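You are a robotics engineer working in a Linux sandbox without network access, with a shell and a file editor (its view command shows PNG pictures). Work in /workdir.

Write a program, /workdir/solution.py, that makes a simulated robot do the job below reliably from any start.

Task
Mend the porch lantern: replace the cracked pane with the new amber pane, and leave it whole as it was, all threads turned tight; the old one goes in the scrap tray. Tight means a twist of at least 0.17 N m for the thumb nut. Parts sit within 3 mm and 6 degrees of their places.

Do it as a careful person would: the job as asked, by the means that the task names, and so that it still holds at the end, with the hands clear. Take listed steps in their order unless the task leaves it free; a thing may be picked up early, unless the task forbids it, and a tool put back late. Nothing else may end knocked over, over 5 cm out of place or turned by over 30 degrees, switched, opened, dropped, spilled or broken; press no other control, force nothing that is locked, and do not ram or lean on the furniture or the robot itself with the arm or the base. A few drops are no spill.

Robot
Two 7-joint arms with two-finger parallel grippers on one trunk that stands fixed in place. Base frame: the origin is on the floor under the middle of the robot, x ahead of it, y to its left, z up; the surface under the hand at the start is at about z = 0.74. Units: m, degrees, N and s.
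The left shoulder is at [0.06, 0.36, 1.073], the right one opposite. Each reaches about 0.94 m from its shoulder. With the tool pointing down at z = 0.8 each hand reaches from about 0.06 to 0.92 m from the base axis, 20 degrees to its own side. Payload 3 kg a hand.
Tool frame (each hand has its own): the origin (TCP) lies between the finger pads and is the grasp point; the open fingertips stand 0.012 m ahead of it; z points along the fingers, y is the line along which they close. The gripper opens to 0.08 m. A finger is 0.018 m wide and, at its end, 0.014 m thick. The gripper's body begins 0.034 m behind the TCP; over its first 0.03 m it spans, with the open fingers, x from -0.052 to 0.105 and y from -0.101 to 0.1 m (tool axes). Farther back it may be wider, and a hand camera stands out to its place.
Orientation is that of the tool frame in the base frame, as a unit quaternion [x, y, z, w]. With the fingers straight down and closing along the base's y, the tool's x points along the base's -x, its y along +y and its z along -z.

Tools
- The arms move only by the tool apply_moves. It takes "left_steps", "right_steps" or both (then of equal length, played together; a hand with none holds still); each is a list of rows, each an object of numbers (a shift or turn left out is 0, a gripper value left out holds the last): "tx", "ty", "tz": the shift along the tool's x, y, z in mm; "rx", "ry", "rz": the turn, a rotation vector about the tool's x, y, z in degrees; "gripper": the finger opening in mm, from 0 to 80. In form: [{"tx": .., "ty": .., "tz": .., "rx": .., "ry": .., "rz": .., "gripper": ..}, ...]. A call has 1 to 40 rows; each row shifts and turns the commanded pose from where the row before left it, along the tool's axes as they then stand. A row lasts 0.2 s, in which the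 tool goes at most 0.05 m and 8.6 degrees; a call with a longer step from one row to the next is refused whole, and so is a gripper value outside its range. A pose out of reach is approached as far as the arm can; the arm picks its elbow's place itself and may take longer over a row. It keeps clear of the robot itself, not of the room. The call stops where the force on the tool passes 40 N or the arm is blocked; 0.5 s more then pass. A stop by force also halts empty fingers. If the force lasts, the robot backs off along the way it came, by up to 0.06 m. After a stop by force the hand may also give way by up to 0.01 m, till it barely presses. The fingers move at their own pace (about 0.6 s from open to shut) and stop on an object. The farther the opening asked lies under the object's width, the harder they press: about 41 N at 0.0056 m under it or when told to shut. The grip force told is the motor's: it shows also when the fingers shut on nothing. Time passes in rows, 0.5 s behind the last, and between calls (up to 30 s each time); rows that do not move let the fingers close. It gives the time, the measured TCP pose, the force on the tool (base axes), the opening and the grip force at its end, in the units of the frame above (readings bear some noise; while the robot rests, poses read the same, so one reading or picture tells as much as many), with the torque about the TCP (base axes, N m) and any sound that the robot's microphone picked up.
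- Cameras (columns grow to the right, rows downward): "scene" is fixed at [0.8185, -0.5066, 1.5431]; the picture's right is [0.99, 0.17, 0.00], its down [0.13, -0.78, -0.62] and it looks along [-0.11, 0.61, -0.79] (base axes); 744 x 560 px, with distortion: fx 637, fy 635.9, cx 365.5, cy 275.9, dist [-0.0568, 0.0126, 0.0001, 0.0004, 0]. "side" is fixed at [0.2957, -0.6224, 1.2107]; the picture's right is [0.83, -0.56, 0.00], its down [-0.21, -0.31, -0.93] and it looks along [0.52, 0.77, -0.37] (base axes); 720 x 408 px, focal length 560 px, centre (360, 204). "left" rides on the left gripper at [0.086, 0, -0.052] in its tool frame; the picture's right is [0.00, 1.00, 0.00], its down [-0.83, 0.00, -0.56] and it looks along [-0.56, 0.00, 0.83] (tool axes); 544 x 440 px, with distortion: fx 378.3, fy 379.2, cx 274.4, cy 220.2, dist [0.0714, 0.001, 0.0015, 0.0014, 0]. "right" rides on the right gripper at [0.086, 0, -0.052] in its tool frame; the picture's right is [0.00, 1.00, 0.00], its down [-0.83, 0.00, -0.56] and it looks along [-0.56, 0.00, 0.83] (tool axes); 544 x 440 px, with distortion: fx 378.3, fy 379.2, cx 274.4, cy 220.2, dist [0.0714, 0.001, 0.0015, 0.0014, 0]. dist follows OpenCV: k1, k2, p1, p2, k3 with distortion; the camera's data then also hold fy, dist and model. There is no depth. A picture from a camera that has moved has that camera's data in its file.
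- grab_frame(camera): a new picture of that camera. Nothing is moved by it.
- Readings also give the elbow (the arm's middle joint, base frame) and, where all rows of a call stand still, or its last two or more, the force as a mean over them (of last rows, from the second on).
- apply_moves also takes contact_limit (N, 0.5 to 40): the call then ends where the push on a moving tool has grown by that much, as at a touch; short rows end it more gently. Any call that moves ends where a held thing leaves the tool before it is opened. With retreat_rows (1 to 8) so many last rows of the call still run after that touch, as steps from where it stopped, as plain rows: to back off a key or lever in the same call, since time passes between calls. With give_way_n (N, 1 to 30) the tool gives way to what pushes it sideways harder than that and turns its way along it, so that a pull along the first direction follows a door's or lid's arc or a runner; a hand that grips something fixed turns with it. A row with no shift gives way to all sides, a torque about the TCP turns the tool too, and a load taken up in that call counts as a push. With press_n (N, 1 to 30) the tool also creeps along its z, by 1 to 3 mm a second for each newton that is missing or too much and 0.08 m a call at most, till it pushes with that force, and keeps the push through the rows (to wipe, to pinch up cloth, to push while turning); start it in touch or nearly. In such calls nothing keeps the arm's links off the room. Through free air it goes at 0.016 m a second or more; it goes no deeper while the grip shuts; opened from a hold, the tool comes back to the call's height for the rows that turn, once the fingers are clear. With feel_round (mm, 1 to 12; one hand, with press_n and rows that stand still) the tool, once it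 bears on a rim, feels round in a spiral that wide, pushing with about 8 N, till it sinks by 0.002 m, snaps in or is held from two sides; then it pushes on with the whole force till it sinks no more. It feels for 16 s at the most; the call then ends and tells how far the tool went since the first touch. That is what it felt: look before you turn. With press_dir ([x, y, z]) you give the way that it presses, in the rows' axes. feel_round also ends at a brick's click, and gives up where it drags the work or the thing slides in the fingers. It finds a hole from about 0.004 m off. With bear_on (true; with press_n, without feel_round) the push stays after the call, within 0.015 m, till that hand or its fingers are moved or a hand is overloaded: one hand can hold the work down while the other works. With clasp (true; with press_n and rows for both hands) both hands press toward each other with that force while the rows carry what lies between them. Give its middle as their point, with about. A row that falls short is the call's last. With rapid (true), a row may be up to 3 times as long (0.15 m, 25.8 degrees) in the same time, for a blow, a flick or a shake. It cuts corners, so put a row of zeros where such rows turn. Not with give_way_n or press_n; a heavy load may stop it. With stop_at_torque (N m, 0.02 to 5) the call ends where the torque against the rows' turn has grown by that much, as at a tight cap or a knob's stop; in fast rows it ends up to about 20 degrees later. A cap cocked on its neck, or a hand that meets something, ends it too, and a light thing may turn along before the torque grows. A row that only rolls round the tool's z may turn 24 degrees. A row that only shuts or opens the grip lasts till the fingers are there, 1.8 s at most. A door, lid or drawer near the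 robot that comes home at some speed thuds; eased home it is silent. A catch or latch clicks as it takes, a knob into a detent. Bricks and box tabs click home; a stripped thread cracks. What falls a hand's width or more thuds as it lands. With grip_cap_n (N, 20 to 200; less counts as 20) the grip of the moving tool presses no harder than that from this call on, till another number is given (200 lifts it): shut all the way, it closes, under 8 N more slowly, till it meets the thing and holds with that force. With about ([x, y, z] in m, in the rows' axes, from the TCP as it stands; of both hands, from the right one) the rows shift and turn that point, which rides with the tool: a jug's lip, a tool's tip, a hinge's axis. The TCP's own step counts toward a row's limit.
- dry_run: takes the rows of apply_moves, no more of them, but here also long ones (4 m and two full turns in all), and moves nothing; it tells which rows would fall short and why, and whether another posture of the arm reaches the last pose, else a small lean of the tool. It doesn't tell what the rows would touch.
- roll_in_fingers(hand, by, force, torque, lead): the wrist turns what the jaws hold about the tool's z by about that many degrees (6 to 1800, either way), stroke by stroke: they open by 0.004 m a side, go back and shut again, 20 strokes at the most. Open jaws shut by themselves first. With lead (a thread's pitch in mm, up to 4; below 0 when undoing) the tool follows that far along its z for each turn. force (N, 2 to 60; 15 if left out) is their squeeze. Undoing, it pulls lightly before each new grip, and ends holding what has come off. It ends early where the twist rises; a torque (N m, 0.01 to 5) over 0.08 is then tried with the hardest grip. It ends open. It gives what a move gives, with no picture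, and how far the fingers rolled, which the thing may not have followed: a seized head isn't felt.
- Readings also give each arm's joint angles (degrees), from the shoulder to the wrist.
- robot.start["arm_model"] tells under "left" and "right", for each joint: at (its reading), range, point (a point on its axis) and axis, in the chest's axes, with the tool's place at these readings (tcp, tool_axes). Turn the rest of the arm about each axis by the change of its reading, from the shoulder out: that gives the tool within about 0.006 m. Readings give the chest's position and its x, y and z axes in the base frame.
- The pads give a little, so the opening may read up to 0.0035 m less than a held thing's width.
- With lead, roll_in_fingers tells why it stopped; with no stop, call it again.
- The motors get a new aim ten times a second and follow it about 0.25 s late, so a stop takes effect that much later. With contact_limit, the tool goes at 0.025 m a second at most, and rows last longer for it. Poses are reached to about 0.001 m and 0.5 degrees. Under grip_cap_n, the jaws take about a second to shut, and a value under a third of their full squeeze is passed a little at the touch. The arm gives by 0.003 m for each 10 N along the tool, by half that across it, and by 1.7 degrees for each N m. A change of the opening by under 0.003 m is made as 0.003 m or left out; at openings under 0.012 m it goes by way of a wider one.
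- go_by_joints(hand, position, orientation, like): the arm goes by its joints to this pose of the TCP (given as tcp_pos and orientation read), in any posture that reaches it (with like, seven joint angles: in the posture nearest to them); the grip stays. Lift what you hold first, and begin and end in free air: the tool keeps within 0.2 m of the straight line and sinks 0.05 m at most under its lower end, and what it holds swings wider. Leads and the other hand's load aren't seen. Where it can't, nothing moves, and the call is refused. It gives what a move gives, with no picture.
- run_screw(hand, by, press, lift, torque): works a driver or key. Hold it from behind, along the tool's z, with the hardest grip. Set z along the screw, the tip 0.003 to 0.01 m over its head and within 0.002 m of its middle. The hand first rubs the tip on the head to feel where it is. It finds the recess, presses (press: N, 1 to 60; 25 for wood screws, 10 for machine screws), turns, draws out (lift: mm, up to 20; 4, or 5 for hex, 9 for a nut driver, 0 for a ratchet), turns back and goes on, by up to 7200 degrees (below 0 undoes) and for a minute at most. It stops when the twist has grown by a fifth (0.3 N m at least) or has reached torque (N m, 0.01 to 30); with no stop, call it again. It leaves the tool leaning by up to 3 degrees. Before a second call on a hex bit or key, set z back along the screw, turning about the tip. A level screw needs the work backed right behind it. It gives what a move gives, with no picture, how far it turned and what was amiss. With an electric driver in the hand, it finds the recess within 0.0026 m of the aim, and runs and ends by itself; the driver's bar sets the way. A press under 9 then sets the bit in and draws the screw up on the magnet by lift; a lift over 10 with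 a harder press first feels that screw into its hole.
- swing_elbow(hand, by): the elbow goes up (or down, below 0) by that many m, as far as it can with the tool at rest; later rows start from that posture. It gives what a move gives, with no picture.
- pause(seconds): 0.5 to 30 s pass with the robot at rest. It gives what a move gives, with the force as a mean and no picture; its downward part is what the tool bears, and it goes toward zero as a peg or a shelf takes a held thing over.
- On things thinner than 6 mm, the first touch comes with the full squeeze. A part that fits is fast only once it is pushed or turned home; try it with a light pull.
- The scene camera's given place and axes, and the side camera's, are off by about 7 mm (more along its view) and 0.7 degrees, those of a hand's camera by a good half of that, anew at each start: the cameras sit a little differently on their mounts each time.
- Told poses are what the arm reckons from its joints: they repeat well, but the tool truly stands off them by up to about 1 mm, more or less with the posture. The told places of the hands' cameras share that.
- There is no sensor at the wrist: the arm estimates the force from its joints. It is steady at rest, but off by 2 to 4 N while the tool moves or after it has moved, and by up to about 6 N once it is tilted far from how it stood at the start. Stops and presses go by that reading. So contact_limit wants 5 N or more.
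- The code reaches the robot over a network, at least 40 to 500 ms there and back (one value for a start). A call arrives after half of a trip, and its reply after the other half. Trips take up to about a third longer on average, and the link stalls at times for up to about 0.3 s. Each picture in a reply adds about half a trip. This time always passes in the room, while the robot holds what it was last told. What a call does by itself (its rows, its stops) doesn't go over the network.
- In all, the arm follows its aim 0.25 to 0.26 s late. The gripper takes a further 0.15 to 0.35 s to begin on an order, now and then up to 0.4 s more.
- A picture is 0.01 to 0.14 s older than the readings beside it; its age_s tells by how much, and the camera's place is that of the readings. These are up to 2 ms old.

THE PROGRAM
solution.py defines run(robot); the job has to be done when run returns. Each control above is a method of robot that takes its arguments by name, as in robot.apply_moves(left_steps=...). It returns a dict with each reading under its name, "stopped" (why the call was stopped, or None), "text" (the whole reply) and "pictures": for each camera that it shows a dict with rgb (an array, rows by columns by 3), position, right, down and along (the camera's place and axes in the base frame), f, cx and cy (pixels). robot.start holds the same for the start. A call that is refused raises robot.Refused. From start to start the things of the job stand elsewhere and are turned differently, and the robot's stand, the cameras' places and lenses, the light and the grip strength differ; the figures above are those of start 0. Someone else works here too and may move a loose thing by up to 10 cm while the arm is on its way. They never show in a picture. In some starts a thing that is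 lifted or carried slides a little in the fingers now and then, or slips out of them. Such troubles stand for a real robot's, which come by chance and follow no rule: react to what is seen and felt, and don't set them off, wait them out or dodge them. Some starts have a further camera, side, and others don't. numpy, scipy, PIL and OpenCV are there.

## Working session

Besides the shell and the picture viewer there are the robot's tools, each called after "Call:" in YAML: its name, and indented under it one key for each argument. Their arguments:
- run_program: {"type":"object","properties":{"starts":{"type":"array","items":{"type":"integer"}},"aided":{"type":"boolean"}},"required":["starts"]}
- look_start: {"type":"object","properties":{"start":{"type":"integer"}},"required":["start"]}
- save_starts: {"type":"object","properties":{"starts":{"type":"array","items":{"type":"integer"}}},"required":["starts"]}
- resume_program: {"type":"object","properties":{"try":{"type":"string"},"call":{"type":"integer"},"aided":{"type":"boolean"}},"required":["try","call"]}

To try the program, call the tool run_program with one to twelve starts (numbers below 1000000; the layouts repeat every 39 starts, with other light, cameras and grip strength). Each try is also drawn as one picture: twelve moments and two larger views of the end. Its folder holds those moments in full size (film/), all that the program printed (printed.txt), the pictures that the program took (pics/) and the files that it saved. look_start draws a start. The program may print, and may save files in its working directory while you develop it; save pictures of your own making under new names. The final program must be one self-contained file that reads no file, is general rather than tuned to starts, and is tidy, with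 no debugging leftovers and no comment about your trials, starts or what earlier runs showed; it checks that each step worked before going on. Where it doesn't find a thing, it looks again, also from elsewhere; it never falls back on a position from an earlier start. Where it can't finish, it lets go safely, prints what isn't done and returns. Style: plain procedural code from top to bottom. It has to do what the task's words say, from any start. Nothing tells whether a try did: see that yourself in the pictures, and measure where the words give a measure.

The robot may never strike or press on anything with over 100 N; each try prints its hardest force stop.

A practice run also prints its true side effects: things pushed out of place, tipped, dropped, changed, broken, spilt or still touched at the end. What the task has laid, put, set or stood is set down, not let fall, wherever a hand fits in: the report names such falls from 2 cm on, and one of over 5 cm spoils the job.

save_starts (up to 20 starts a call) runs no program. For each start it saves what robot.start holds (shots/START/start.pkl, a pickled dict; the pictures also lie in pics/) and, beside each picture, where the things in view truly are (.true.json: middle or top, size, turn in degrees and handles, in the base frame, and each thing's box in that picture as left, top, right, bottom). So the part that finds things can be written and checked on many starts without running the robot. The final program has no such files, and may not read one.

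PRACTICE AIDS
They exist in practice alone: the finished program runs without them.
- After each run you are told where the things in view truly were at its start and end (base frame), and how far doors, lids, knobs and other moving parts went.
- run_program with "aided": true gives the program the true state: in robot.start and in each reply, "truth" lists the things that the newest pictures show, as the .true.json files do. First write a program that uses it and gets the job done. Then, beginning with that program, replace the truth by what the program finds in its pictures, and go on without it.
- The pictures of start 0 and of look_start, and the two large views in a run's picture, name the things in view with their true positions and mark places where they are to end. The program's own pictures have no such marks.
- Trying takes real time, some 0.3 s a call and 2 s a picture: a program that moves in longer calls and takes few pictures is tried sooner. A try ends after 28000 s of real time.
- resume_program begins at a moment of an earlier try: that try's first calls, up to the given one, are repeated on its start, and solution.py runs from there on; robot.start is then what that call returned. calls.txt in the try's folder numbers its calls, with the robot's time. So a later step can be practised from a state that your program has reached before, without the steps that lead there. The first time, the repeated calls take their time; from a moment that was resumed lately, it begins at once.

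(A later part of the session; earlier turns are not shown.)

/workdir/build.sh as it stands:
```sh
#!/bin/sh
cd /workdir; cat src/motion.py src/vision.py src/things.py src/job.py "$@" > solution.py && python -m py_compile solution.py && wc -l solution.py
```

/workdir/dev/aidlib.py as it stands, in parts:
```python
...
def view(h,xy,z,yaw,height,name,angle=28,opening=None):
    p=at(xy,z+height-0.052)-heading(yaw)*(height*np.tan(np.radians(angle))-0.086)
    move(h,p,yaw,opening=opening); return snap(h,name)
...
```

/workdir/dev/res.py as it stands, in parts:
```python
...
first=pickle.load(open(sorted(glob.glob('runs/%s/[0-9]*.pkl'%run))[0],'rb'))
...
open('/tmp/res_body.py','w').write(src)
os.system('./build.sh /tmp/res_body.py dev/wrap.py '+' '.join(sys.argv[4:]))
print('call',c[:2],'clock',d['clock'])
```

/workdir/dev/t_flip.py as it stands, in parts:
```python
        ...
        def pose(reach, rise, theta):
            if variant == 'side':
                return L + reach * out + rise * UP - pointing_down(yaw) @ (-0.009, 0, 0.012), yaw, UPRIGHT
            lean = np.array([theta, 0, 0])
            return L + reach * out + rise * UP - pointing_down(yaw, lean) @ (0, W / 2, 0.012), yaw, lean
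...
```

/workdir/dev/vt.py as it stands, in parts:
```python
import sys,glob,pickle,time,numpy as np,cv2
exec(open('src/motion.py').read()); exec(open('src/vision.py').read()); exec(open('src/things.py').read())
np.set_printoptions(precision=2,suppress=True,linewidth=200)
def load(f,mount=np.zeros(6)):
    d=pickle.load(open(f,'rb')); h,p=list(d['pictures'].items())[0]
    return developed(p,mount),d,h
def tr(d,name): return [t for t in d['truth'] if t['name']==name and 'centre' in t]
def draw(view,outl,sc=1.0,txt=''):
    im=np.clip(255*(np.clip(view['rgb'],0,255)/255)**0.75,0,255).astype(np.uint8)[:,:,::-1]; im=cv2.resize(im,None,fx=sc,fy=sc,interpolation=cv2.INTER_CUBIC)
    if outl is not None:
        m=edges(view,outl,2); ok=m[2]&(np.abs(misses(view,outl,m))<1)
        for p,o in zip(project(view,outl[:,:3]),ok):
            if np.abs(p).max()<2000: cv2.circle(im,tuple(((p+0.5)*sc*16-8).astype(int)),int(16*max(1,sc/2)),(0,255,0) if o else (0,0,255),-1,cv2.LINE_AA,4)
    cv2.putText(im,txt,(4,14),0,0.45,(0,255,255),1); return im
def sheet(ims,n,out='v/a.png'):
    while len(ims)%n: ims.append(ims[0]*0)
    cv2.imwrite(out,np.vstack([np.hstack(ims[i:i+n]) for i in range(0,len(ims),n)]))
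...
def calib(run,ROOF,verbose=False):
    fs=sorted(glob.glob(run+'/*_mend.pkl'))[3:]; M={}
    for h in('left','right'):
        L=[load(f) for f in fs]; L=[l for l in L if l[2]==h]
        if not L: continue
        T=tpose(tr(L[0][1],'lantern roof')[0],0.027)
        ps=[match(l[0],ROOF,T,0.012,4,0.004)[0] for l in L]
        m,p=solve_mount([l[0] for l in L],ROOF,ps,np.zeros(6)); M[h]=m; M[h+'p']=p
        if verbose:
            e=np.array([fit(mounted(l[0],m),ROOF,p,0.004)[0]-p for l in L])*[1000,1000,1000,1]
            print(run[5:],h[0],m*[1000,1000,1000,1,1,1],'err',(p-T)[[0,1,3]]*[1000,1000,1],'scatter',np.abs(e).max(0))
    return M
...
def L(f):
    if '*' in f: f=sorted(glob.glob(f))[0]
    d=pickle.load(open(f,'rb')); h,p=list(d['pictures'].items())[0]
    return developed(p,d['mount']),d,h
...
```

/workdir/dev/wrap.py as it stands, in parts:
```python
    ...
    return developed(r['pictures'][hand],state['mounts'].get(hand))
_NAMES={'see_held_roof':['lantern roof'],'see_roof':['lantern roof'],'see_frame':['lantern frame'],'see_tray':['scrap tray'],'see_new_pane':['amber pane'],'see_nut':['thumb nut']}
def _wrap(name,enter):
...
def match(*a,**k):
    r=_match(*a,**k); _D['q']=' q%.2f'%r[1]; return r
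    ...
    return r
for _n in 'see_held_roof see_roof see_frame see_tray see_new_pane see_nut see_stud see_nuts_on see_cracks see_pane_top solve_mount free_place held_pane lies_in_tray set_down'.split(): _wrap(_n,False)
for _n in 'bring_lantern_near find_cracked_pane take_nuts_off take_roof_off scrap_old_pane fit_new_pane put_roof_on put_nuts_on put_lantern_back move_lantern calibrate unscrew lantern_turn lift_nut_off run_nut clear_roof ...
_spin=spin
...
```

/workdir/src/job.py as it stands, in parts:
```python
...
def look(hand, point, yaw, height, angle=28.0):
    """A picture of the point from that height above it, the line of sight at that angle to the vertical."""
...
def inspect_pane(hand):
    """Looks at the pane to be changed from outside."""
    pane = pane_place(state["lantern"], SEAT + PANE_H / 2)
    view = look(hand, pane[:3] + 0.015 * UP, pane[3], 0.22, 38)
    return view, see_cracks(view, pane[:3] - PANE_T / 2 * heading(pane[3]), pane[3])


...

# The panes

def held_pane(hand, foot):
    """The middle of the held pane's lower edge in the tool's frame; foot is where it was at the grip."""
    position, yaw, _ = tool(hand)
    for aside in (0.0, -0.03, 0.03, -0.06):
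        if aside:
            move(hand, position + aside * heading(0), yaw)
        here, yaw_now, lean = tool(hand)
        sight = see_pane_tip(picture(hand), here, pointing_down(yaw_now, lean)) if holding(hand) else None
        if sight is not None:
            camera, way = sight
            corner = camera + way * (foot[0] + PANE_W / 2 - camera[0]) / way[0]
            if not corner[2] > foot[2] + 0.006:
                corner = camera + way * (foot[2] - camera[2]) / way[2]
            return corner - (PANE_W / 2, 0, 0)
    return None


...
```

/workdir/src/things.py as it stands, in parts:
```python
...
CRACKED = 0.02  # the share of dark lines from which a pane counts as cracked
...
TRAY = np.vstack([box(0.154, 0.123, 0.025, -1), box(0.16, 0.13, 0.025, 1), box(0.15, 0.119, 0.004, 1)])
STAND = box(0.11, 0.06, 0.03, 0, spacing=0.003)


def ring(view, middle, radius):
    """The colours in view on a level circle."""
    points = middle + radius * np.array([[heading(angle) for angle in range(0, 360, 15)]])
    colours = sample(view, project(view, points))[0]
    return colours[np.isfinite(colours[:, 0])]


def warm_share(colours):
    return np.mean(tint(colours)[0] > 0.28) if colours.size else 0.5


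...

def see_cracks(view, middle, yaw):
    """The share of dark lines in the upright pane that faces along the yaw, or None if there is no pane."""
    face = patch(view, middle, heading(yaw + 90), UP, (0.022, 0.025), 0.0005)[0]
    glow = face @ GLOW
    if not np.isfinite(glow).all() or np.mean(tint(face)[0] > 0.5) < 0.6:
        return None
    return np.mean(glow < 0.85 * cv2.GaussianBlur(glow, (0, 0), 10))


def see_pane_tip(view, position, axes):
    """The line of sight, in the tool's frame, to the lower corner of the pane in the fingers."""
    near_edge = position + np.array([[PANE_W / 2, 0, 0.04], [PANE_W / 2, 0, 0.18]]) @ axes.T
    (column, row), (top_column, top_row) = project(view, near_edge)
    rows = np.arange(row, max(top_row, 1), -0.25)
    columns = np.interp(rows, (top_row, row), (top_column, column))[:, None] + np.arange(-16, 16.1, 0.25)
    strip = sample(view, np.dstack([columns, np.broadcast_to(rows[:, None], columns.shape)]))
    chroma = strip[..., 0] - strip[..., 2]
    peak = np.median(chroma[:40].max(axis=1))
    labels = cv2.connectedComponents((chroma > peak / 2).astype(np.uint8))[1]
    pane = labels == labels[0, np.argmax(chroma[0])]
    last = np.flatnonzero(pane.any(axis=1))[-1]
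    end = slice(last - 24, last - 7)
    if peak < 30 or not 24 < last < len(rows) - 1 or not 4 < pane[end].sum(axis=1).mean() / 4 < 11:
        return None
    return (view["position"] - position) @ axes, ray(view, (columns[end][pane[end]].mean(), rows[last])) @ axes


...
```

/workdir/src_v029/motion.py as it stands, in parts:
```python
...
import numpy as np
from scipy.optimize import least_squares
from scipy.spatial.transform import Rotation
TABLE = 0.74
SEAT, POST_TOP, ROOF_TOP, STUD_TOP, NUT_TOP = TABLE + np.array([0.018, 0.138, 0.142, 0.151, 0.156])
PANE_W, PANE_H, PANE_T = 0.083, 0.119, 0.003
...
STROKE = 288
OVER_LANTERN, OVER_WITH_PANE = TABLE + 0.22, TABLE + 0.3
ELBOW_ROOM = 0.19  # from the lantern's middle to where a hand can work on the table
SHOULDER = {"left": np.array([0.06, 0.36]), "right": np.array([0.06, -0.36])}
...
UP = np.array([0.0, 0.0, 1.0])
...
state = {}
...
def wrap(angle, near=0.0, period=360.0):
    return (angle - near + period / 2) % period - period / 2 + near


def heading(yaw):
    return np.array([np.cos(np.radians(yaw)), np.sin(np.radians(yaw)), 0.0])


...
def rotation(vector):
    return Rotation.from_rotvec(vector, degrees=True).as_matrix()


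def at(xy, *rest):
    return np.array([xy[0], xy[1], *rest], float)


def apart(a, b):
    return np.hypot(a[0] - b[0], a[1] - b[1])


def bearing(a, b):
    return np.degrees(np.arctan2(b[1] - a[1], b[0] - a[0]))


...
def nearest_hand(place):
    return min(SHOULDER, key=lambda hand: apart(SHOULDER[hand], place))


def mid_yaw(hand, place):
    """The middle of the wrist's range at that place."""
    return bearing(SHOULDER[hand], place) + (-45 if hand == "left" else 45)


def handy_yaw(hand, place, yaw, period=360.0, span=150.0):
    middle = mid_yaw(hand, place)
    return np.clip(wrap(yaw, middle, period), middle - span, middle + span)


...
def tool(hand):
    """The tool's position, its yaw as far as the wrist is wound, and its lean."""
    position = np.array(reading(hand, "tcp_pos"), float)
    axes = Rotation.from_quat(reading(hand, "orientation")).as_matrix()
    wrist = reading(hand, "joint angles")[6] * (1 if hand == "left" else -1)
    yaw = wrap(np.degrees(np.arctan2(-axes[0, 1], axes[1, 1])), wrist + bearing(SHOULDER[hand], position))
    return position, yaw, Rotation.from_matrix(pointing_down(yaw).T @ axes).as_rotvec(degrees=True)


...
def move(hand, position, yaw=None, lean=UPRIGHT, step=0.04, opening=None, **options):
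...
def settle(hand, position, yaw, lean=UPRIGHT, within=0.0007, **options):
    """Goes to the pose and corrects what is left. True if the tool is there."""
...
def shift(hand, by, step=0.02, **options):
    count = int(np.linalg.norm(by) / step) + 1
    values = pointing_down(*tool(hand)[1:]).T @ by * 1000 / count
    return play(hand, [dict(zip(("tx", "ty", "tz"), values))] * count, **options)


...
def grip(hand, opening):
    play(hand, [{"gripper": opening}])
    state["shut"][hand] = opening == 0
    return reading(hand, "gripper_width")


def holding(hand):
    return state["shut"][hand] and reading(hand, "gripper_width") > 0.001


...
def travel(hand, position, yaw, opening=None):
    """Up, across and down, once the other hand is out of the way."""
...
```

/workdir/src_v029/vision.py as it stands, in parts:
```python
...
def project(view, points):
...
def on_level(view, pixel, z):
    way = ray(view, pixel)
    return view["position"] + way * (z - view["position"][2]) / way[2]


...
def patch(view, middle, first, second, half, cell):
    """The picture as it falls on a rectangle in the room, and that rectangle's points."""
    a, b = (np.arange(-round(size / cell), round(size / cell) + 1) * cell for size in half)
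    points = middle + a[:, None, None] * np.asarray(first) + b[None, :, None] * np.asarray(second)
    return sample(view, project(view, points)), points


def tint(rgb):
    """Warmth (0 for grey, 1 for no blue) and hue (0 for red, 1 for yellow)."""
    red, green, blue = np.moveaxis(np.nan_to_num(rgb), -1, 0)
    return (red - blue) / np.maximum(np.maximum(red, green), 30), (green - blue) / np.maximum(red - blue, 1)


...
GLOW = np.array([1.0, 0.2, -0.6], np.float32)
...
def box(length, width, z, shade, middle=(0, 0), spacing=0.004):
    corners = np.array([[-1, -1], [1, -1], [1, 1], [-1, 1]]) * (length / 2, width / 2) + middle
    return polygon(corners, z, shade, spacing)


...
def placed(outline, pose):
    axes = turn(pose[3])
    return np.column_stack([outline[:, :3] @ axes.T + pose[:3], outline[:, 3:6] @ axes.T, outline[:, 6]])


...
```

```bash
cd /workdir && python - <<'E'
p='src/things.py'; s=open(p).read()
s=s.replace('''def see_cracks(view, middle, yaw):
    """The share of dark lines in the upright pane that faces along the yaw, or None if there is no pane."""
    face = patch(view, middle, heading(yaw + 90), UP, (0.022, 0.025), 0.0005)[0]
''','''def see_cracks(view, middle, across, along):
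    """The share of dark lines in the pane that lies in those directions, or None if there is no pane."""
    face = patch(view, middle, across, along, (0.022, 0.025), 0.0005)[0]
''')
s=s.replace('''def see_pane_tip(''','''def fit_pane(view, rim, stray):
    """The middle and rotation vector of a pane with those pixels on its rim, and the share of them that bear it out.

    The stray tells how far each pixel of the picture is from where a pane can be.
    """
    sight = cv2.undistortPoints(rim[:, None], view["lens"], view["dist"])

    def cost(pose):
        points = pose[:3] + PANE_RIM @ rotation(pose[3:]).T
        local = (points[::6] - view["position"]) @ view["axes"]
        corners = local[:, :2] / local[:, 2:]
        sides = np.roll(corners, -1, axis=0) - corners
        inside = ((sight - corners) * sides[:, ::-1] * (1, -1)).sum(axis=2) / np.linalg.norm(sides, axis=1)
        outside = map_coordinates(stray, project(view, points).T[::-1], order=1)
        height = points[:, 2].min() - TABLE - PANE_T / 2
        return np.concatenate([(inside * np.sign(inside.sum())).min(axis=1) * view["lens"][0, 0], 2 * outside, [1000 * height] * 6])

    middle = on_level(view, rim.mean(axis=0), TABLE + 0.03)
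    best = min((least_squares(cost, np.append(middle, start), x_scale=[0.001] * 3 + [1] * 3, loss="soft_l1", max_nfev=30)
                for start in Rotation.random(30, random_state=0).as_rotvec(degrees=True)), key=lambda result: result.cost)
    return best.x, np.mean(np.abs(best.fun) < 2.5)


def see_loose_pane(view, guess, lantern, cracked):
    """The pose of the cracked or the whole pane that lies or stands outside the lantern, in any posture."""
    hidden = np.zeros(view["rgb"].shape[:2], np.uint8)
    cv2.fillConvexPoly(hidden, cv2.convexHull(project(view, placed(HULL, lantern)[:, :3]).astype(np.int32)), 1)
    hidden[[0, -1]] = hidden[:, [0, -1]] = 1
    amber = (tint(view["rgb"])[0] > 0.48).astype(np.uint8)
    amber = cv2.morphologyEx(cv2.morphologyEx(amber, cv2.MORPH_CLOSE, np.ones((5, 5))), cv2.MORPH_OPEN, np.ones((5, 5)))
    stray = cv2.distanceTransform(1 - (amber | hidden), cv2.DIST_L2, 5)
    unsure = cv2.dilate(hidden, np.ones((5, 5)))
    rims = [rim[:, 0] for rim in cv2.findContours(amber & ~hidden, cv2.RETR_EXTERNAL, cv2.CHAIN_APPROX_NONE)[0]
            if 1500 < cv2.contourArea(rim) < 40000]
    for rim in sorted(rims, key=lambda rim: apart(rim.mean(axis=0), project(view, guess[:3]))):
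        rim = rim[unsure[rim[:, 1], rim[:, 0]] == 0]
        if len(rim) > 130:
            pane, share = fit_pane(view, rim[::len(rim) // 65].astype(float), stray)
            cracks = see_cracks(view, pane[:3], *rotation(pane[3:]).T[:2])
            if share > 0.85 and cracks is not None and (cracks > CRACKED) == cracked:
                return pane
    return None


def see_pane_tip(''')
s=s.replace('''STAND = box(0.11, 0.06, 0.03, 0, spacing=0.003)
''','''STAND = box(0.11, 0.06, 0.03, 0, spacing=0.003)
HULL = np.vstack([box(0.122, 0.122, z, 0) for z in (0, TABLE - POST_TOP)])
PANE_RIM = np.array([[*np.array(start) + (np.array(end) - start) * k / 6, 0] for k in range(6) for start, end in [((0, 0), (0, 0))]])
''')
s=re.sub if False else s
a=s.index('PANE_RIM = '); b=s.index('\n',a)
s=s[:a]+'''CORNERS = np.array([[-1, -1, 0], [1, -1, 0], [1, 1, 0], [-1, 1, 0]]) * (PANE_W / 2, PANE_H / 2, 0)
PANE_RIM = np.linspace(CORNERS, np.roll(CORNERS, -1, axis=0), 6, endpoint=False).reshape(-1, 3)'''+s[b:]
s=s.replace("local = (points[::6] - view","local = (points[:4] - view")
open(p,'w').write(s)
p='src/motion.py'; s=open(p).read()
s=s.replace("from scipy.optimize","from scipy.ndimage import map_coordinates\nfrom scipy.optimize")
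s=s.replace("yaw = wrap(np.degrees(np.arctan2(-axes[0, 1], axes[1, 1])), wrist + bearing(SHOULDER[hand], position))","yaw = np.degrees(np.arctan2(-axes[0, 1] - axes[1, 0], axes[1, 1] - axes[0, 0]))\n    yaw = wrap(yaw, wrist + bearing(SHOULDER[hand], position))")
open(p,'w').write(s)
p='src/job.py'; s=open(p).read()
s=s.replace("heading(pane[3]), pane[3])\n","heading(pane[3]), heading(pane[3] + 90), UP)\n")
open(p,'w').write(s)
E
cat > /tmp/t1.py <<'E'
exec(open('dev/vt.py').read())
_fp=fit_pane; found=[]
def fit_pane(v,rim,stray):
    t=time.time(); r=_fp(v,rim,stray); found.append((*r,time.time()-t)); return r[0],0
ims=[]
for f in sys.argv[1:]:
    v,d,h=L(f); found.clear()
    fr=tr(d,'lantern frame'); lan=at(fr[0]['centre'],POST_TOP,fr[0]['yaw']) if fr else np.array([0.441,-0.054,POST_TOP,4])
    see_loose_pane(v,lan,lan,True); im=draw(v,None,1)
    for p,q,t in found:
        R=rotation(p[3:]); T=min(tr(d,'amber pane')+tr(d,'cracked pane'),key=lambda t:np.linalg.norm(t['centre']-p[:3]))
        c=see_cracks(v,p[:3],*R.T[:2])
        print(f[5:-4],'q%.2f %.1fs'%(q,t),T['name'][:5],np.round((p[:3]-T['centre'])*1000),'nz%.2f'%abs(R[2,2]),'zs',np.round(np.sort((p[:3]+CORNERS@R.T)[[0,1,2,3],2])[[0,3]],3).tolist(),T['foot_top_z'],'cr',c and round(c,3))
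        cv2.polylines(im,[project(v,p[:3]+CORNERS@R.T).astype(np.int32)],True,(0,255,0) if q>0.85 else (0,0,255))
    ims.append(im)
sheet(ims,3)
E
cp /tmp/t1.py dev/v_pane.py; python dev/v_pane.py runs/036*/00[23]_drop.pkl runs/037*/003_drop.pkl runs/038*/002_drop.pkl runs/019_start18/060*.pkl runs/019_start17/061*.pkl runs/029_start17/057*.pkl runs/024_start17/00[03]_edge.pkl
```

```text
036_start24/002_drop q0.96 2.4s crack [-0. -5.  1.] nz1.00 zs [0.741, 0.743] [0.74, 0.743] cr 0.015
036_start24/002_drop q0.98 0.9s amber [-2. -5.  5.] nz0.88 zs [0.741, 0.78] [0.74, 0.77] cr 0.0
036_start24/002_drop q0.95 0.8s amber [-1. -5.  7.] nz0.99 zs [0.741, 0.755] [0.74, 0.743] cr 0.0
036_start24/002_drop q0.66 2.5s amber [-43. -16.   4.] nz0.28 zs [0.742, 0.881] [0.748, 0.867] cr 0.0
036_start24/002_drop q0.41 1.4s amber [ 268. -177.   46.] nz0.56 zs [0.742, 0.86] [0.74, 0.77] cr None
036_start24/003_drop q0.96 1.6s crack [-0. -6.  2.] nz1.00 zs [0.741, 0.745] [0.74, 0.743] cr 0.015
036_start24/003_drop q0.96 1.4s amber [-2. -6.  5.] nz0.89 zs [0.741, 0.779] [0.74, 0.77] cr 0.0
036_start24/003_drop q0.95 1.0s amber [-1. -6.  7.] nz0.99 zs [0.741, 0.756] [0.74, 0.743] cr 0.0
036_start24/003_drop q0.64 1.0s amber [-42. -17.   4.] nz0.27 zs [0.742, 0.88] [0.748, 0.867] cr 0.0
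036_start24/003_drop q0.47 1.6s amber [ 266. -183.   36.] nz0.57 zs [0.742, 0.841] [0.74, 0.77] cr 0.0
037_start24/003_drop q0.97 1.2s crack [ 1. -6.  3.] nz1.00 zs [0.741, 0.748] [0.74, 0.743] cr 0.028
037_start24/003_drop q0.39 1.5s amber [-19. -11.  34.] nz0.88 zs [0.742, 0.812] [0.74, 0.747] cr 0.0
037_start24/003_drop q0.69 1.4s amber [-42. -16.   4.] nz0.27 zs [0.742, 0.881] [0.748, 0.867] cr 0.0
037_start24/003_drop q0.46 1.6s amber [ 178. -269.   54.] nz0.58 zs [0.741, 0.848] [0.74, 0.743] cr None
038_start24/002_drop q0.99 1.6s amber [-0. -5.  1.] nz1.00 zs [0.741, 0.742] [0.74, 0.743] cr 0.0
038_start24/002_drop q0.96 1.6s amber [ 0. -5.  1.] nz1.00 zs [0.741, 0.743] [0.74, 0.743] cr 0.0
038_start24/002_drop q0.55 1.7s amber [-41. -17.   4.] nz0.27 zs [0.742, 0.88] [0.748, 0.867] cr 0.0
038_start24/002_drop q0.27 1.8s crack [ 1.  2. 71.] nz0.36 zs [0.744, 0.879] [0.74, 0.743] cr 0.164
019_start18/060_inspect_pane q0.98 2.1s amber [-2.  0.  0.] nz0.26 zs [0.741, 0.822] [0.74, 0.821] cr 0.0
019_start17/061_inspect_pane q0.98 1.9s amber [-0.  0.  0.] nz1.00 zs [0.741, 0.741] [0.74, 0.743] cr None
024_start17/000_edge q0.95 1.6s crack [ 3. -2.  8.] nz0.99 zs [0.742, 0.763] [0.744, 0.747] cr 0.018
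024_start17/000_edge q0.71 1.7s crack [-245. -265.   60.] nz0.18 zs [0.742, 0.868] [0.744, 0.747] cr 0.0
024_start17/003_edge q0.96 1.6s crack [  2. -19.  14.] nz0.97 zs [0.742, 0.775] [0.744, 0.747] cr 0.0
024_start17/003_edge q0.34 1.6s crack [-207. -224.   53.] nz0.50 zs [0.74, 0.856] [0.744, 0.747] cr None
```

View /workdir/v/a.png

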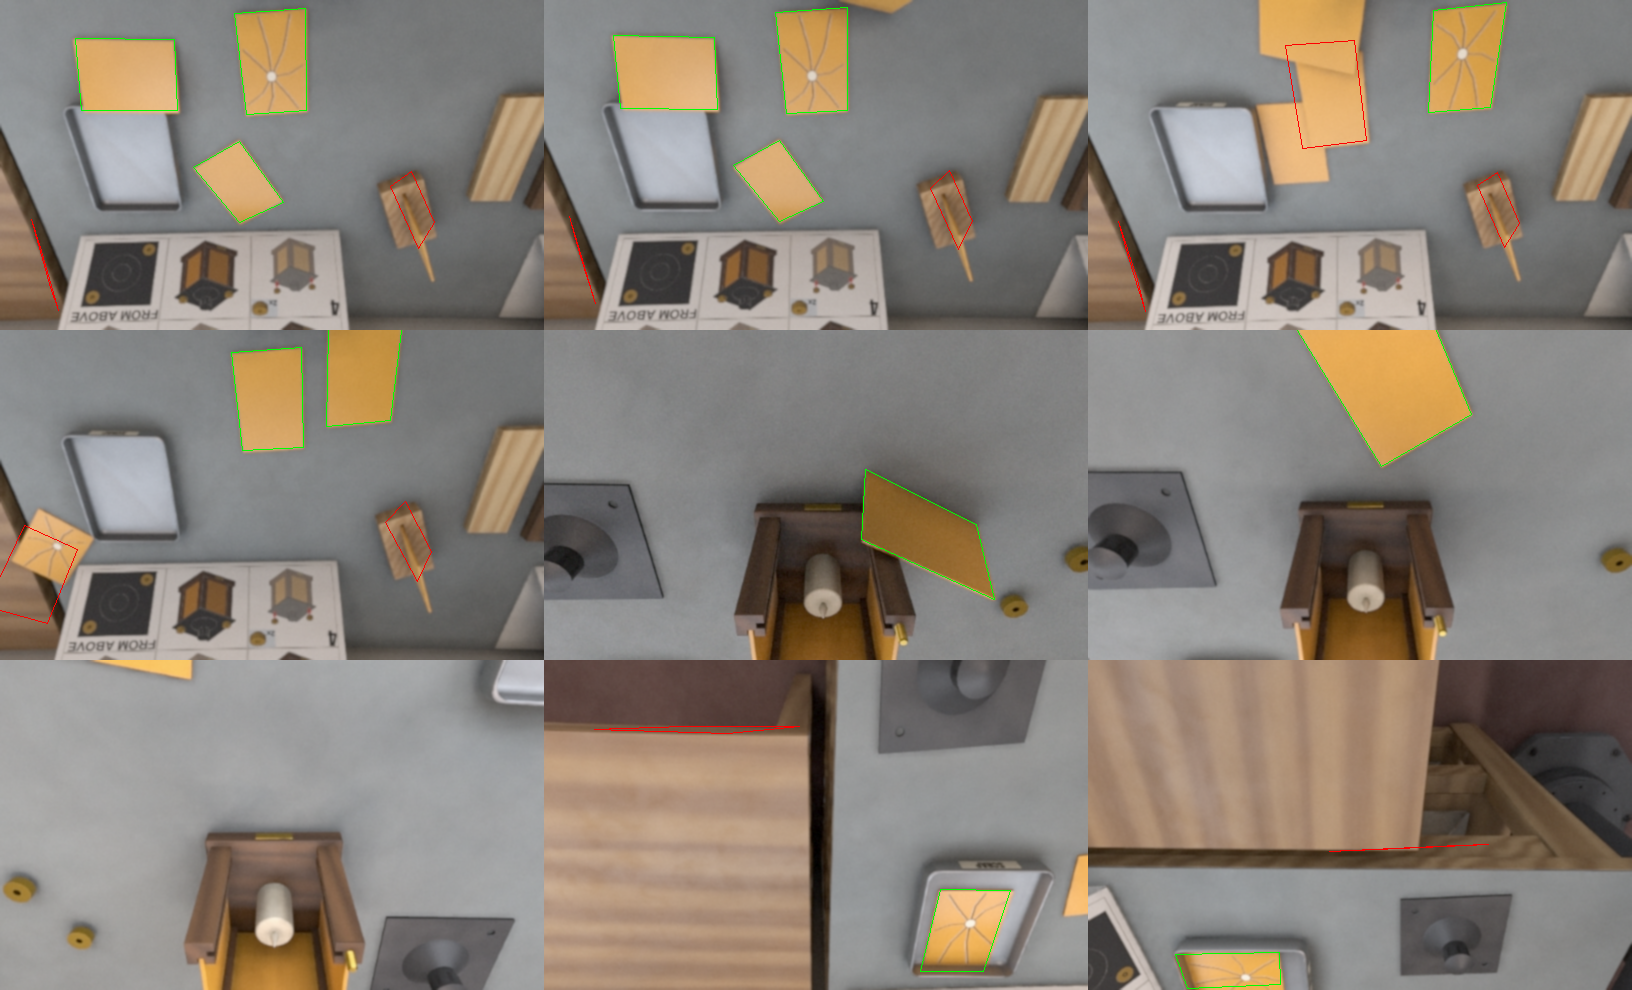

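```bash
cd /workdir && cat > /tmp/t1.py <<'E'
exec(open('dev/vt.py').read())
for f in sorted(glob.glob('runs/01[789]*/*_lies_in_tray.pkl')+glob.glob('runs/029*/*_lies_in_tray.pkl')):
    v,d,h=L(f); T=tr(d,'cracked pane')
    if not T or T[0]['centre'][2]>0.75: continue
    T=T[0]; c=np.array(T['centre'])
    face=patch(v,c,heading(0),heading(90),(0.045,0.035),0.001)[0]; w=tint(face)[0]
    p=see_loose_pane(v,c,np.array([0.3,0.5,POST_TOP,0]),True)
    print(f[5:16],'w%.2f %.2f'%tuple(np.percentile(w,[20,50])),'cr%.3f'%(see_cracks(v,c,heading(0),heading(90)) or -1), None if p is None else np.round((p[:3]-c)*1000).astype(int),end=' | ')
E
python /tmp/t1.py
```

```text
017_start1/ w0.45 0.47 cr-1.000 None | 017_start2/ w0.47 0.52 cr0.101 None | 017_start3/ w0.46 0.49 cr-1.000 None | 017_start4/ w0.44 0.47 cr-1.000 None | 017_start5/ w0.48 0.52 cr0.102 None | 017_start6/ w0.49 0.53 cr0.104 None | 017_start7/ w0.46 0.49 cr-1.000 None | 017_start8/ w0.46 0.50 cr-1.000 None | 018_start10 w0.47 0.53 cr0.064 None | 018_start11 w0.46 0.50 cr-1.000 None | 018_start13 w0.44 0.48 cr-1.000 None | 018_start14 w0.46 0.49 cr-1.000 None | 018_start15 w0.48 0.52 cr0.071 None | 018_start16 w0.47 0.52 cr-1.000 None | 018_start9/ w0.48 0.53 cr0.101 None | 019_start12 w0.47 0.51 cr-1.000 None | 019_start16 w0.47 0.52 cr-1.000 None | 019_start17 w0.47 0.50 cr-1.000 None | 019_start18 w0.45 0.49 cr-1.000 None | 019_start19 w0.48 0.53 cr0.107 None | 019_start20 w0.46 0.49 cr-1.000 None | 029_start17 w0.00 0.00 cr-1.000 None | 029_start2/ w0.47 0.52 cr0.097 None | 029_start21 w0.47 0.52 cr0.098 None | 029_start24 w0.48 0.53 cr0.069 None | 
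```

```bash
cd /workdir && python - <<'E'
p='src/things.py'; s=open(p).read()
a=s.index('def see_cracks('); b=s.index('def fit_pane(')
s=s[:a]+'''def see_cracks(view, middle, across, along, warmth=0.5):
    """The share of dark lines in the pane that lies in those directions, or None if there is no pane."""
    face = patch(view, middle, across, along, (0.022, 0.025), 0.0005)[0]
    glow = face @ GLOW
    if not np.isfinite(glow).all() or np.mean(tint(face)[0] > warmth) < 0.6:
        return None
    return np.mean(glow < 0.85 * cv2.GaussianBlur(glow, (0, 0), 10))


'''+s[b:]
s=s.replace('(tint(view["rgb"])[0] > 0.48)','(tint(view["rgb"])[0] > 0.36)')
s=s.replace('''            cracks = see_cracks(view, pane[:3], *rotation(pane[3:]).T[:2])
            if share > 0.85 and cracks is not None and (cracks > CRACKED) == cracked:
''','''            cracks = see_cracks(view, pane[:3], *rotation(pane[3:]).T[:2], 0.36)
            if share > 0.85 and (cracks is None or (cracks > CRACKED / 3) == cracked):
''')
open(p,'w').write(s)
E
cat > /tmp/t1.py <<'E'
exec(open('dev/vt.py').read())
_fp=fit_pane; found=[]
def fit_pane(v,rim,stray):
    r=_fp(v,rim,stray); found.append(r); return r[0],0
fs=sorted(glob.glob('runs/018*/*_lies_in_tray.pkl')+glob.glob('runs/019*/*_free_place.pkl')+glob.glob('runs/018*/*_take_new_pane.pkl')[::2]+glob.glob('runs/018*/*_find_nut.pkl')[::2])
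print(len(fs))
for f in fs[int(sys.argv[1])::2]:
    v,d,h=L(f); found.clear()
    fr=tr(d,'lantern frame') or [t for t in tr(d,'lantern roof') if t['centre'][2]>0.85]; lan=at(fr[0]['centre'],POST_TOP,fr[0]['yaw']) if fr else np.array([0.45,0.0,POST_TOP,4])
    see_loose_pane(v,lan,lan,True)
    for p,q in found:
        if q<0.75: continue
        R=rotation(p[3:]); T=min([t for t in d['truth'] if 'centre' in t],key=lambda t:np.linalg.norm(t['centre']-p[:3]))
        c=see_cracks(v,p[:3],*R.T[:2],0.36); w,hu=tint(patch(v,p[:3],*R.T[:2],(0.03,0.04),0.002)[0])
        print(f[5:-4][:24],'q%.2f'%q,T['name'][:9],np.round((p[:3]-T['centre'])*1000).astype(int),'nz%.2f'%abs(R[2,2]),'cr',c and round(c,3),'w%.2f h%.2f'%(np.median(w),np.median(hu)))
E
(python /tmp/t1.py 0 > /tmp/o0 & python /tmp/t1.py 1 > /tmp/o1; wait); cat /tmp/o0 /tmp/o1 | sort -k3,3 | cut -c1-100 | head -70
```

```text
77
77
018_start11/055_take_new q0.96 aluminum  [ -6 -42  24] nz0.70 cr None w0.46 h0.40
018_start14/055_take_new q0.93 aluminum  [ -5 -41  24] nz0.71 cr 0.0 w0.46 h0.40
018_start16/055_take_new q0.96 aluminum  [ -5 -43  24] nz0.71 cr None w0.46 h0.40
018_start9/060_take_new_ q0.90 aluminum  [ 13 -42   7] nz0.88 cr None w0.00 h0.00
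018_start11/055_take_new q0.79 amber pan [-48   5   7] nz0.13 cr 0.012 w0.48 h0.47
018_start12/095_find_nut q0.93 amber pan [0 3 7] nz0.99 cr 0.0 w0.63 h0.54
018_start13/055_take_new q0.83 amber pan [ 44 139  -6] nz0.32 cr 0.0 w0.40 h0.54
018_start14/088_find_nut q0.94 amber pan [246 112 -41] nz0.88 cr None w0.46 h0.49
018_start16/055_take_new q0.86 amber pan [-11   5 -25] nz0.70 cr None w0.00 h0.00
019_start12/010_free_pla q0.86 amber pan [-44  -9 -14] nz0.69 cr 0.008 w0.53 h0.47
019_start12/010_free_pla q0.98 amber pan [  9 117 -40] nz0.94 cr 0.0 w0.44 h0.52
019_start12/031_free_pla q0.94 amber pan [-62  19   5] nz0.18 cr 0.024 w0.50 h0.46
019_start12/031_free_pla q1.00 amber pan [-43 126   1] nz0.37 cr 0.0 w0.42 h0.52
019_start12/037_free_pla q0.96 amber pan [-25   9 -10] nz0.64 cr 0.012 w0.48 h0.46
019_start12/037_free_pla q1.00 amber pan [-14 126  -4] nz0.52 cr None w0.40 h0.52
019_start12/044_free_pla q0.99 amber pan [-114 -374  -13] nz0.45 cr 0.0 w0.39 h0.18
019_start16/031_free_pla q1.00 amber pan [ 57 106  -8] nz0.60 cr None w0.40 h0.52
019_start16/037_free_pla q1.00 amber pan [ 29 105  -2] nz0.47 cr 0.0 w0.42 h0.52
019_start17/032_free_pla q0.99 amber pan [-135   89  -16] nz0.73 cr None w0.42 h0.52
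019_start17/038_free_pla q0.99 amber pan [-136   89  -16] nz0.73 cr None w0.42 h0.52
019_start18/010_free_pla q1.00 amber pan [-101   94  -47] nz0.96 cr 0.0 w0.44 h0.52
019_start18/031_free_pla q1.00 amber pan [-122   94   -9] nz0.63 cr None w0.40 h0.51
019_start18/037_free_pla q1.00 amber pan [-153   93   -3] nz0.48 cr 0.0 w0.42 h0.52
019_start19/032_free_pla q0.99 amber pan [-37 134 -16] nz0.72 cr None w0.41 h0.52
019_start19/032_free_pla q0.99 amber pan [-38  -2   3] nz0.30 cr None w0.44 h0.43
019_start19/038_free_pla q0.99 amber pan [-39  -2   3] nz0.30 cr None w0.45 h0.44
019_start19/038_free_pla q0.99 amber pan [-67 132  -8] nz0.59 cr 0.0 w0.43 h0.53
019_start20/031_free_pla q1.00 amber pan [55 85 -6] nz0.57 cr None w0.39 h0.52
019_start20/037_free_pla q0.78 amber pan [-51   7   6] nz0.22 cr 0.006 w0.50 h0.46
019_start20/037_free_pla q1.00 amber pan [56 86 -6] nz0.57 cr None w0.39 h0.52
019_start20/044_free_pla q0.91 amber pan [-113 -345  -15] nz0.56 cr 0.0 w0.40 h0.19
019_start21/010_free_pla q1.00 amber pan [-59  99 -47] nz0.96 cr 0.0 w0.45 h0.53
019_start22/031_free_pla q0.87 amber pan [-65   5   7] nz0.05 cr 0.008 w0.49 h0.47
019_start22/031_free_pla q0.99 amber pan [-13 104  -9] nz0.62 cr None w0.40 h0.52
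019_start22/037_free_pla q0.88 amber pan [-65   5   7] nz0.05 cr 0.007 w0.49 h0.47
019_start22/037_free_pla q1.00 amber pan [-12 104  -9] nz0.62 cr None w0.40 h0.52
019_start22/044_free_pla q0.82 amber pan [-109 -349  -16] nz0.58 cr 0.0 w0.39 h0.17
018_start10/084_find_nut q0.93 cracked p [0 2 8] nz0.99 cr 0.054 w0.62 h0.53
018_start10/092_find_nut q0.81 cracked p [-36  21  28] nz0.89 cr None w0.57 h0.52
018_start10/099_find_nut q0.97 cracked p [ 2 -2  1] nz1.00 cr 0.001 w0.53 h0.52
018_start10/102_find_nut q0.85 cracked p [21 56 53] nz0.23 cr None w0.72 h0.56
018_start13/052_lies_in_ q0.76 cracked p [3 0 6] nz0.98 cr 0.046 w0.48 h0.55
018_start13/088_find_nut q0.93 cracked p [-1  2  7] nz0.99 cr 0.0 w0.51 h0.56
018_start14/053_lies_in_ q0.75 cracked p [1 0 6] nz0.98 cr 0.095 w0.48 h0.55
018_start14/088_find_nut q0.92 cracked p [0 2 6] nz0.99 cr 0.036 w0.65 h0.55
018_start15/053_lies_in_ q0.79 cracked p [3 0 6] nz0.98 cr 0.082 w0.52 h0.52
018_start9/056_lies_in_t q0.78 cracked p [ 2 -1  6] nz0.98 cr 0.105 w0.53 h0.51
018_start9/087_find_nut q0.89 cracked p [0 2 7] nz0.99 cr 0.006 w0.62 h0.54
019_start12/101_free_pla q0.92 cracked p [-2  3  7] nz0.99 cr 0.022 w0.49 h0.53
019_start16/110_free_pla q0.94 cracked p [-1  3  7] nz0.99 cr 0.017 w0.49 h0.59
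019_start19/100_free_pla q0.92 cracked p [0 3 7] nz0.99 cr 0.049 w0.56 h0.52
019_start20/106_free_pla q0.87 cracked p [1 2 8] nz0.99 cr 0.039 w0.49 h0.54
018_start9/060_take_new_ q0.87 lantern l [-38 147 -59] nz0.07 cr None w0.00 h0.00
018_start10/092_find_nut q0.91 pane stan [-100  150   50] nz0.39 cr 0.0 w0.46 h0.40
018_start10/092_find_nut q0.98 pane stan [-59 108  18] nz0.90 cr 0.0 w0.43 h0.53
018_start10/102_find_nut q0.97 pane stan [ 6 -1  9] nz0.94 cr None w0.45 h0.49
018_start10/113_find_nut q0.99 pane stan [-37   7  54] nz0.37 cr None w0.00 h0.00
018_start12/078_find_nut q0.94 pane stan [-10 116  41] nz0.65 cr None w0.00 h0.00
018_start12/078_find_nut q0.99 pane stan [-31   1  48] nz0.53 cr None w0.42 h0.47
018_start12/095_find_nut q0.90 pane stan [ 2  3 -1] nz0.98 cr 0.122 w0.47 h0.50
018_start13/055_take_new q0.83 pane stan [-1  1 13] nz0.76 cr 0.021 w0.47 h0.48
018_start13/055_take_new q0.91 pane stan [238 364  32] nz0.09 cr 0.001 w0.53 h0.30
018_start13/088_find_nut q0.92 pane stan [ 10   8 -12] nz1.00 cr 0.135 w0.46 h0.50
018_start13/089_find_nut q0.80 pane stan [-45  16  49] nz0.51 cr 0.131 w0.43 h0.48
018_start15/070_find_nut q0.79 pane stan [-47   8  47] nz0.54 cr 0.14 w0.44 h0.48
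018_start15/086_find_nut q0.96 pane stan [-57   2  53] nz0.37 cr 0.136 w0.44 h0.48
018_start16/056_take_new q0.79 pane stan [ 15 -20   8] nz0.95 cr None w0.70 h0.48
018_start16/105_find_nut q0.79 pane stan [-42  -1  50] nz0.48 cr 0.154 w0.43 h0.48
```

```bash
cd /workdir && python - <<'E'
p='src/things.py'; s=open(p).read()
a=s.index('def see_loose_pane('); b=s.index('def see_pane_tip(')
s=s[:a]+'''def see_loose_panes(view, lantern):
    """The middles and rotation vectors of what may be panes outside the lantern, in any posture."""
    hidden = np.zeros(view["rgb"].shape[:2], np.uint8)
    cv2.fillConvexPoly(hidden, cv2.convexHull(project(view, placed(HULL, lantern)[:, :3]).astype(np.int32)), 1)
    hidden[[0, -1]] = hidden[:, [0, -1]] = 1
    warmth, hue = tint(view["rgb"])
    amber = cv2.morphologyEx(((warmth > 0.36) & (hue > 0.4)).astype(np.uint8), cv2.MORPH_CLOSE, np.ones((5, 5)))
    amber = cv2.morphologyEx(amber, cv2.MORPH_OPEN, np.ones((5, 5)))
    stray, unsure = cv2.distanceTransform(1 - (amber | hidden), cv2.DIST_L2, 5), cv2.dilate(hidden, np.ones((5, 5)))
    count, labels = cv2.connectedComponents(amber & ~hidden)
    panes = []
    for blob in (labels == label for label in range(1, count)):
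        if 1500 < blob.sum() < 50000 and np.median(warmth[blob]) > 0.455 and np.median(hue[blob]) > 0.48:
            rim = cv2.findContours(blob.astype(np.uint8), cv2.RETR_EXTERNAL, cv2.CHAIN_APPROX_NONE)[0][0][:, 0]
            rim = rim[unsure[rim[:, 1], rim[:, 0]] == 0]
            if len(rim) > 130:
                panes.append(fit_pane(view, rim[::len(rim) // 65].astype(float), stray))
    return [pane for pane, share in panes if share > 0.85]


def see_flat_pane(view, guess):
    """The pose of a pane that lies flat on the table, with the yaw along its length."""
    pose, share = match(view, FLAT_PANE, at(guess, TABLE, 0), 0.08, 90)
    return pose if share > 0.7 and warm_share(ring(view, pose[:3], 0.035)) > 0.7 else None


def see_table_edge(view, guess):
    """Where the table ends on the right."""
    strip, points = patch(view, guess, heading(90), heading(0), (0.08, 0.1), 0.001)
    change = np.abs(np.gradient(np.median(strip, axis=1), axis=0)).sum(axis=1)
    return points[np.argmax(np.nan_to_num(change)), 0, 1]


'''+s[b:]
s=s.replace("HULL = ","FLAT_PANE = box(PANE_H, PANE_W, PANE_T / 2, 1)\nHULL = ")
open(p,'w').write(s)

p='src/job.py'; s=open(p).read()
a=s.index('# The panes'); b=s.index('def held_pane(')
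s=s[:a]+'''# A pane that has slipped out of the fingers

def find_loose_pane(guess, cracked):
    """The middle and axes of the cracked or the whole pane outside the lantern, on which two looks agree."""
    lantern = state["lantern"]
    views = [(guess, -90), (guess, 90)] + [(lantern[:3] + distance * heading(angle), yaw) for distance, angle, yaw in (
        (0.25, 0, 0), (0.34, -50, 0), (0.25, 60, 0), (0.13, 180, 0), (0.2, -90, 90), (0.14, 0, 180), (0.14, 90, -90))]
    for place, yaw in views:
        view = look(nearest_hand(place), at(place, TABLE), yaw, 0.36, 18)
        for pane in sorted(see_loose_panes(view, lantern), key=lambda pane: apart(pane, guess)):
            normal = rotation(pane[3:])[:, 2]
            facing = bearing(normal * np.sign(normal @ (view["position"] - pane[:3])), (0, 0))
            if abs(normal[2]) > 0.8:
                facing = bearing(pane, lantern) if apart(pane, lantern) < 0.22 else 0
            view = look(nearest_hand(pane), pane, facing, 0.25)
            for seen in see_loose_panes(view, lantern):
                axes = rotation(seen[3:])
                cracks = see_cracks(view, seen[:3], axes[:, 0], axes[:, 1], 0.36)
                if np.linalg.norm((seen - pane)[:3]) < 0.015 and cracks is not None and (cracks > CRACKED / 3) == cracked:
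                    return seen[:3], axes
    raise RuntimeError("the dropped pane is not to be seen")


def slide_pane(start, goal, yaw, swing=0.0, opening=70):
    """Presses the spread fingertips on the pane at the start and draws it to the goal."""
    hand = nearest_hand((start[:2] + goal[:2]) / 2)
    yaw = handy_yaw(hand, start, yaw)
    if not travel(hand, at(start, TABLE + 0.075), yaw, opening):
        move(hand, at(start, TABLE + 0.008), yaw, contact_limit=6)
        last = mid_yaw(hand, goal) + np.clip(yaw + swing - mid_yaw(hand, goal), -155, 155)
        move(hand, at(goal, tool(hand)[0][2]), last, step=0.008, press_n=8)
    shift(hand, 0.03 * UP)


def slide_pane_on(pane, spot):
    """Draws the flat pane one stretch on its way round the lantern to the spot, turning it. Gives where it should be then."""
    lantern, lane = state["lantern"][:3], spot[:3] + (0.1, 0.075, 0)
    distance, angle, swing = apart(pane, lantern), wrap(bearing(lantern, pane), 80), wrap(spot[3] - pane[3], 0, 180)
    start, yaw = pane[:3], angle + 180
    if apart(pane, lane) < 0.14 and abs(swing) < 25:
        goal = spot
    elif apart(pane, lane) < 0.03:
        goal = lane + (0.03, 0.1, 0)
    elif angle < -35:
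        goal = lane
    elif distance > 0.24:
        goal, yaw, swing = lantern + 0.215 * heading(max(angle - 10, -20)), angle, 0.0
    else:
        next_angle = max(angle - 40, -42)
        goal, swing = lantern + 0.165 * heading(next_angle), next_angle - angle
        start = lantern + max(distance, 0.135) * heading(angle)
    slide_pane(start, goal[:2] + start[:2] - pane[:2], yaw, swing, 70 if apart(start, pane) < 0.005 else 24)
    return goal


def scoop_pane(pane):
    """Grips the pane by the end that hangs over the table's edge and holds it upright. Gives its foot in the tool's frame."""
    inward, yaw, level = heading(wrap(pane[3], 90, 180)), wrap(pane[3] - 90, 0, 180), np.array([-90.0, 0, 0])
    end = at(pane, TABLE + 0.0025) - (PANE_H / 2 - 0.022) * inward
    travel("right", end - 0.05 * inward + 0.2 * UP, yaw, 30)
    move("right", end - 0.05 * inward + 0.13 * UP, yaw, level)
    if not move("right", end - 0.05 * inward, yaw, level, contact_limit=10) and settle("right", end - 0.045 * inward, yaw, level):
        move("right", end, yaw, level, contact_limit=8)
        if not 0.001 < grip("right", 0) < 0.005:
            grip("right", 30)
            shift("right", -0.05 * inward)
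    shift("right", 0.02 * UP, step=0.005)
    here = tool("right")[0]
    move("right", at(here + 0.09 * inward * holding("right"), LOW_WITH_PANE), yaw)
    move("right", at(end + (0.1, 0.11, 0), LOW_WITH_PANE), yaw, step=0.03)
    return np.array([0, 0, PANE_H - 0.022])


def pick_up_pane(guess, cracked):
    """Leaves the dropped pane in the right hand. It is too wide for the jaws, so it is slid over the table's edge first."""
    spot = at(state["home"][:2] - (0.25, 0.4), TABLE, 80)
    view = look("right", spot[:3] - (0.05, 0, 0), -90, 0.27, 15)
    spot[1] = see_table_edge(view, spot[:3] - (0.05, 0, 0)) + PANE_H / 2 - 0.042
    pane = None
    for _ in range(16):
        if pane is None:
            guess, axes = find_loose_pane(guess, cracked)
            normal = axes[:, 2] * np.sign(axes[2, 2])
            if apart(guess, state["tray"]) < 0.035 and normal[2] > 0.9:
                return None
            if normal[2] < 0.985:
                downhill = bearing((0, 0), normal)
                slide_pane(guess + 0.02 * heading(downhill), guess + 0.08 * heading(downhill), downhill + 180, opening=40)
                continue
        elif apart(pane, spot) < 0.007 and abs(wrap(pane[3] - spot[3], 0, 180)) < 9:
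            return scoop_pane(pane)
        else:
            guess = slide_pane_on(pane, spot)
        facing = bearing(guess, state["lantern"]) if apart(guess, state["lantern"]) < 0.22 else 0
        pane = see_flat_pane(look(nearest_hand(guess), at(guess, TABLE), facing, 0.25, 20), guess)
    raise RuntimeError("the dropped pane could not be picked up")


# The panes

'''+s[b:]
open(p,'w').write(s)
p='src/motion.py'; s=open(p).read()
s=s.replace("OVER_LANTERN, OVER_WITH_PANE = TABLE + 0.22, TABLE + 0.3","OVER_LANTERN, OVER_WITH_PANE, LOW_WITH_PANE = TABLE + np.array([0.22, 0.28, 0.15])")
open(p,'w').write(s)
p='dev/wrap.py'; s=open(p).read()
s=s.replace("'see_held_roof see_roof","'see_flat_pane see_loose_panes see_table_edge see_held_roof see_roof").replace("withdraw park_roof","withdraw park_roof pick_up_pane find_loose_pane slide_pane scoop_pane")
s=s.replace("_NAMES={","_NAMES={'see_flat_pane':['amber pane','cracked pane'],")
open(p,'w').write(s)
E
grep -E 'solve_mount|free_place' runs/029_start17/log.txt; tail -8 runs/029_start17/calls.txt
python dev/res.py 029_start17 57 'state.update(mounts={h:pickle.loads(m) for h,m in MOUNTS.items()},shut={"left":False,"right":False},working="right",lantern=array([0.4514,0.1018,POST_TOP,-175.4]),work=array([0.443,0.1,POST_TOP,180.]),home=array([0.678,0.145,POST_TOP,0]),roofed=False,side=0,tray=array([0.7093,-0.0896,TABLE,0]))
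foot=pick_up_pane(array([0.631,-0.018,TABLE]),True)
print(foot, holding("right"), held_pane("right", foot))'
python - <<'E'
import pickle,glob
M={}
for f in sorted(glob.glob('runs/029_start17/*.pkl')):
    d=pickle.load(open(f,'rb')); M[list(d['pictures'])[0]]=d['mount']
open('solution.py','a').write('\nMOUNTS=%r\n'%{h:pickle.dumps(m) for h,m in M.items()})
open('/tmp/m17.py','w').write('\nMOUNTS=%r\n'%{h:pickle.dumps(m) for h,m in M.items()})
E
```

```text
  solve_mount #10 ([-0.0029 -0.0020 -0.0010 -0.5727 0.2285 0.1987],[0.6783 0.1446 0.8780 0.0214])
 free_place #11 [0.4433 0.1000]
  solve_mount #21 ([-0.0015 0.0003 0.0047 0.1348 0.2528 0.2169],[0.4452 0.1009 0.8780 -0.2159])
  solve_mount #28 ([-0.0028 -0.0021 -0.0012 -0.5205 0.1577 0.2921],[0.4442 0.1006 0.8780 -0.0767])
 free_place #35 [0.4333 0.3400]
 free_place #41 [0.3753 0.2960]
 free_place #47 [0.3633 -0.0850]
291 587.4 s apply_moves
292 587.5 s grab_frame
293 594.0 s apply_moves
294 594.2 s grab_frame
295 599.9 s apply_moves
296 600.8 s apply_moves
297 603.3 s go_by_joints
298 604.1 s apply_moves
1529 solution.py
call ['294', '594.2'] clock 594.0
```

Call:
resume_program:
  try: "029_start17"
  call: 294
  aided: true

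```text
start 17: the program ran to its end; ended at 777 s after 73 calls; force stops 0; side effects: lantern frame was pushed out of place; lantern cracked is still touched; picture: runs/039_start17/film.png
truly, at the start (base frame, m): amber pane middle [0.793, 0.333, 0.807], turned -4.0 degrees; amber pane middle [0.678, 0.099, 0.817], turned 0.0 degrees; amber pane middle [0.724, 0.145, 0.817], turned 90.0 degrees; amber pane middle [0.678, 0.191, 0.817], turned -180.0 degrees; lantern roof middle [0.678, 0.145, 0.905], turned -90.0 degrees; thumb nut middle [0.632, 0.191, 0.889], turned -90.0 degrees; thumb nut middle [0.724, 0.099, 0.889], turned -90.0 degrees; cracked pane middle [0.632, 0.145, 0.817], turned -90.0 degrees; scrap tray top [0.708, -0.09, 0.744], turned -90.0 degrees; pine blank middle [0.698, 0.433, 0.749], turned 0.0 degrees; aluminum fence middle [0.698, 0.517, 0.766], turned 0.0 degrees; stop peg middle [0.658, 0.568, 0.767], turned -90.0 degrees; peg holder middle [0.698, 0.54, 0.75], turned -90.0 degrees; lantern frame middle [0.678, 0.145, 0.815], turned -90.0 degrees; pane stand middle [0.793, 0.336, 0.755], turned -4.0 degrees; stop peg middle [0.738, 0.568, 0.767], turned -90.0 degrees
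truly, at the end (base frame, m): amber pane middle [0.793, 0.333, 0.807], turned -4.0 degrees; amber pane middle [0.448, 0.148, 0.817], turned -175.0 degrees; amber pane middle [0.405, 0.098, 0.817], turned -85.0 degrees; amber pane middle [0.455, 0.055, 0.817], turned 5.0 degrees; lantern roof middle [0.363, -0.086, 0.767], turned 94.0 degrees; thumb nut middle [0.435, 0.34, 0.747], turned 180.0 degrees; thumb nut middle [0.376, 0.296, 0.747], turned 170.0 degrees; cracked pane middle [0.522, -0.163, 0.854], turned 170.0 degrees; scrap tray top [0.715, -0.106, 0.744], turned -82.0 degrees; scrap tray middle [0.715, -0.106, 0.752], turned -82.0 degrees; lantern frame middle [0.451, 0.102, 0.815], turned 95.0 degrees; star knob middle [0.57, 0.645, 0.752], turned 90.0 degrees; stop peg middle [0.658, 0.568, 0.767], turned -90.0 degrees; lantern leaflet middle [0.925, -0.017, 0.873], turned -86.0 degrees; aluminum fence middle [0.698, 0.517, 0.766], turned 0.0 degrees
[0.    0.    0.097] True [-0.00010689  0.00072255  0.097     ]
ok
clock 777.2 pics 11 cpu 6
```

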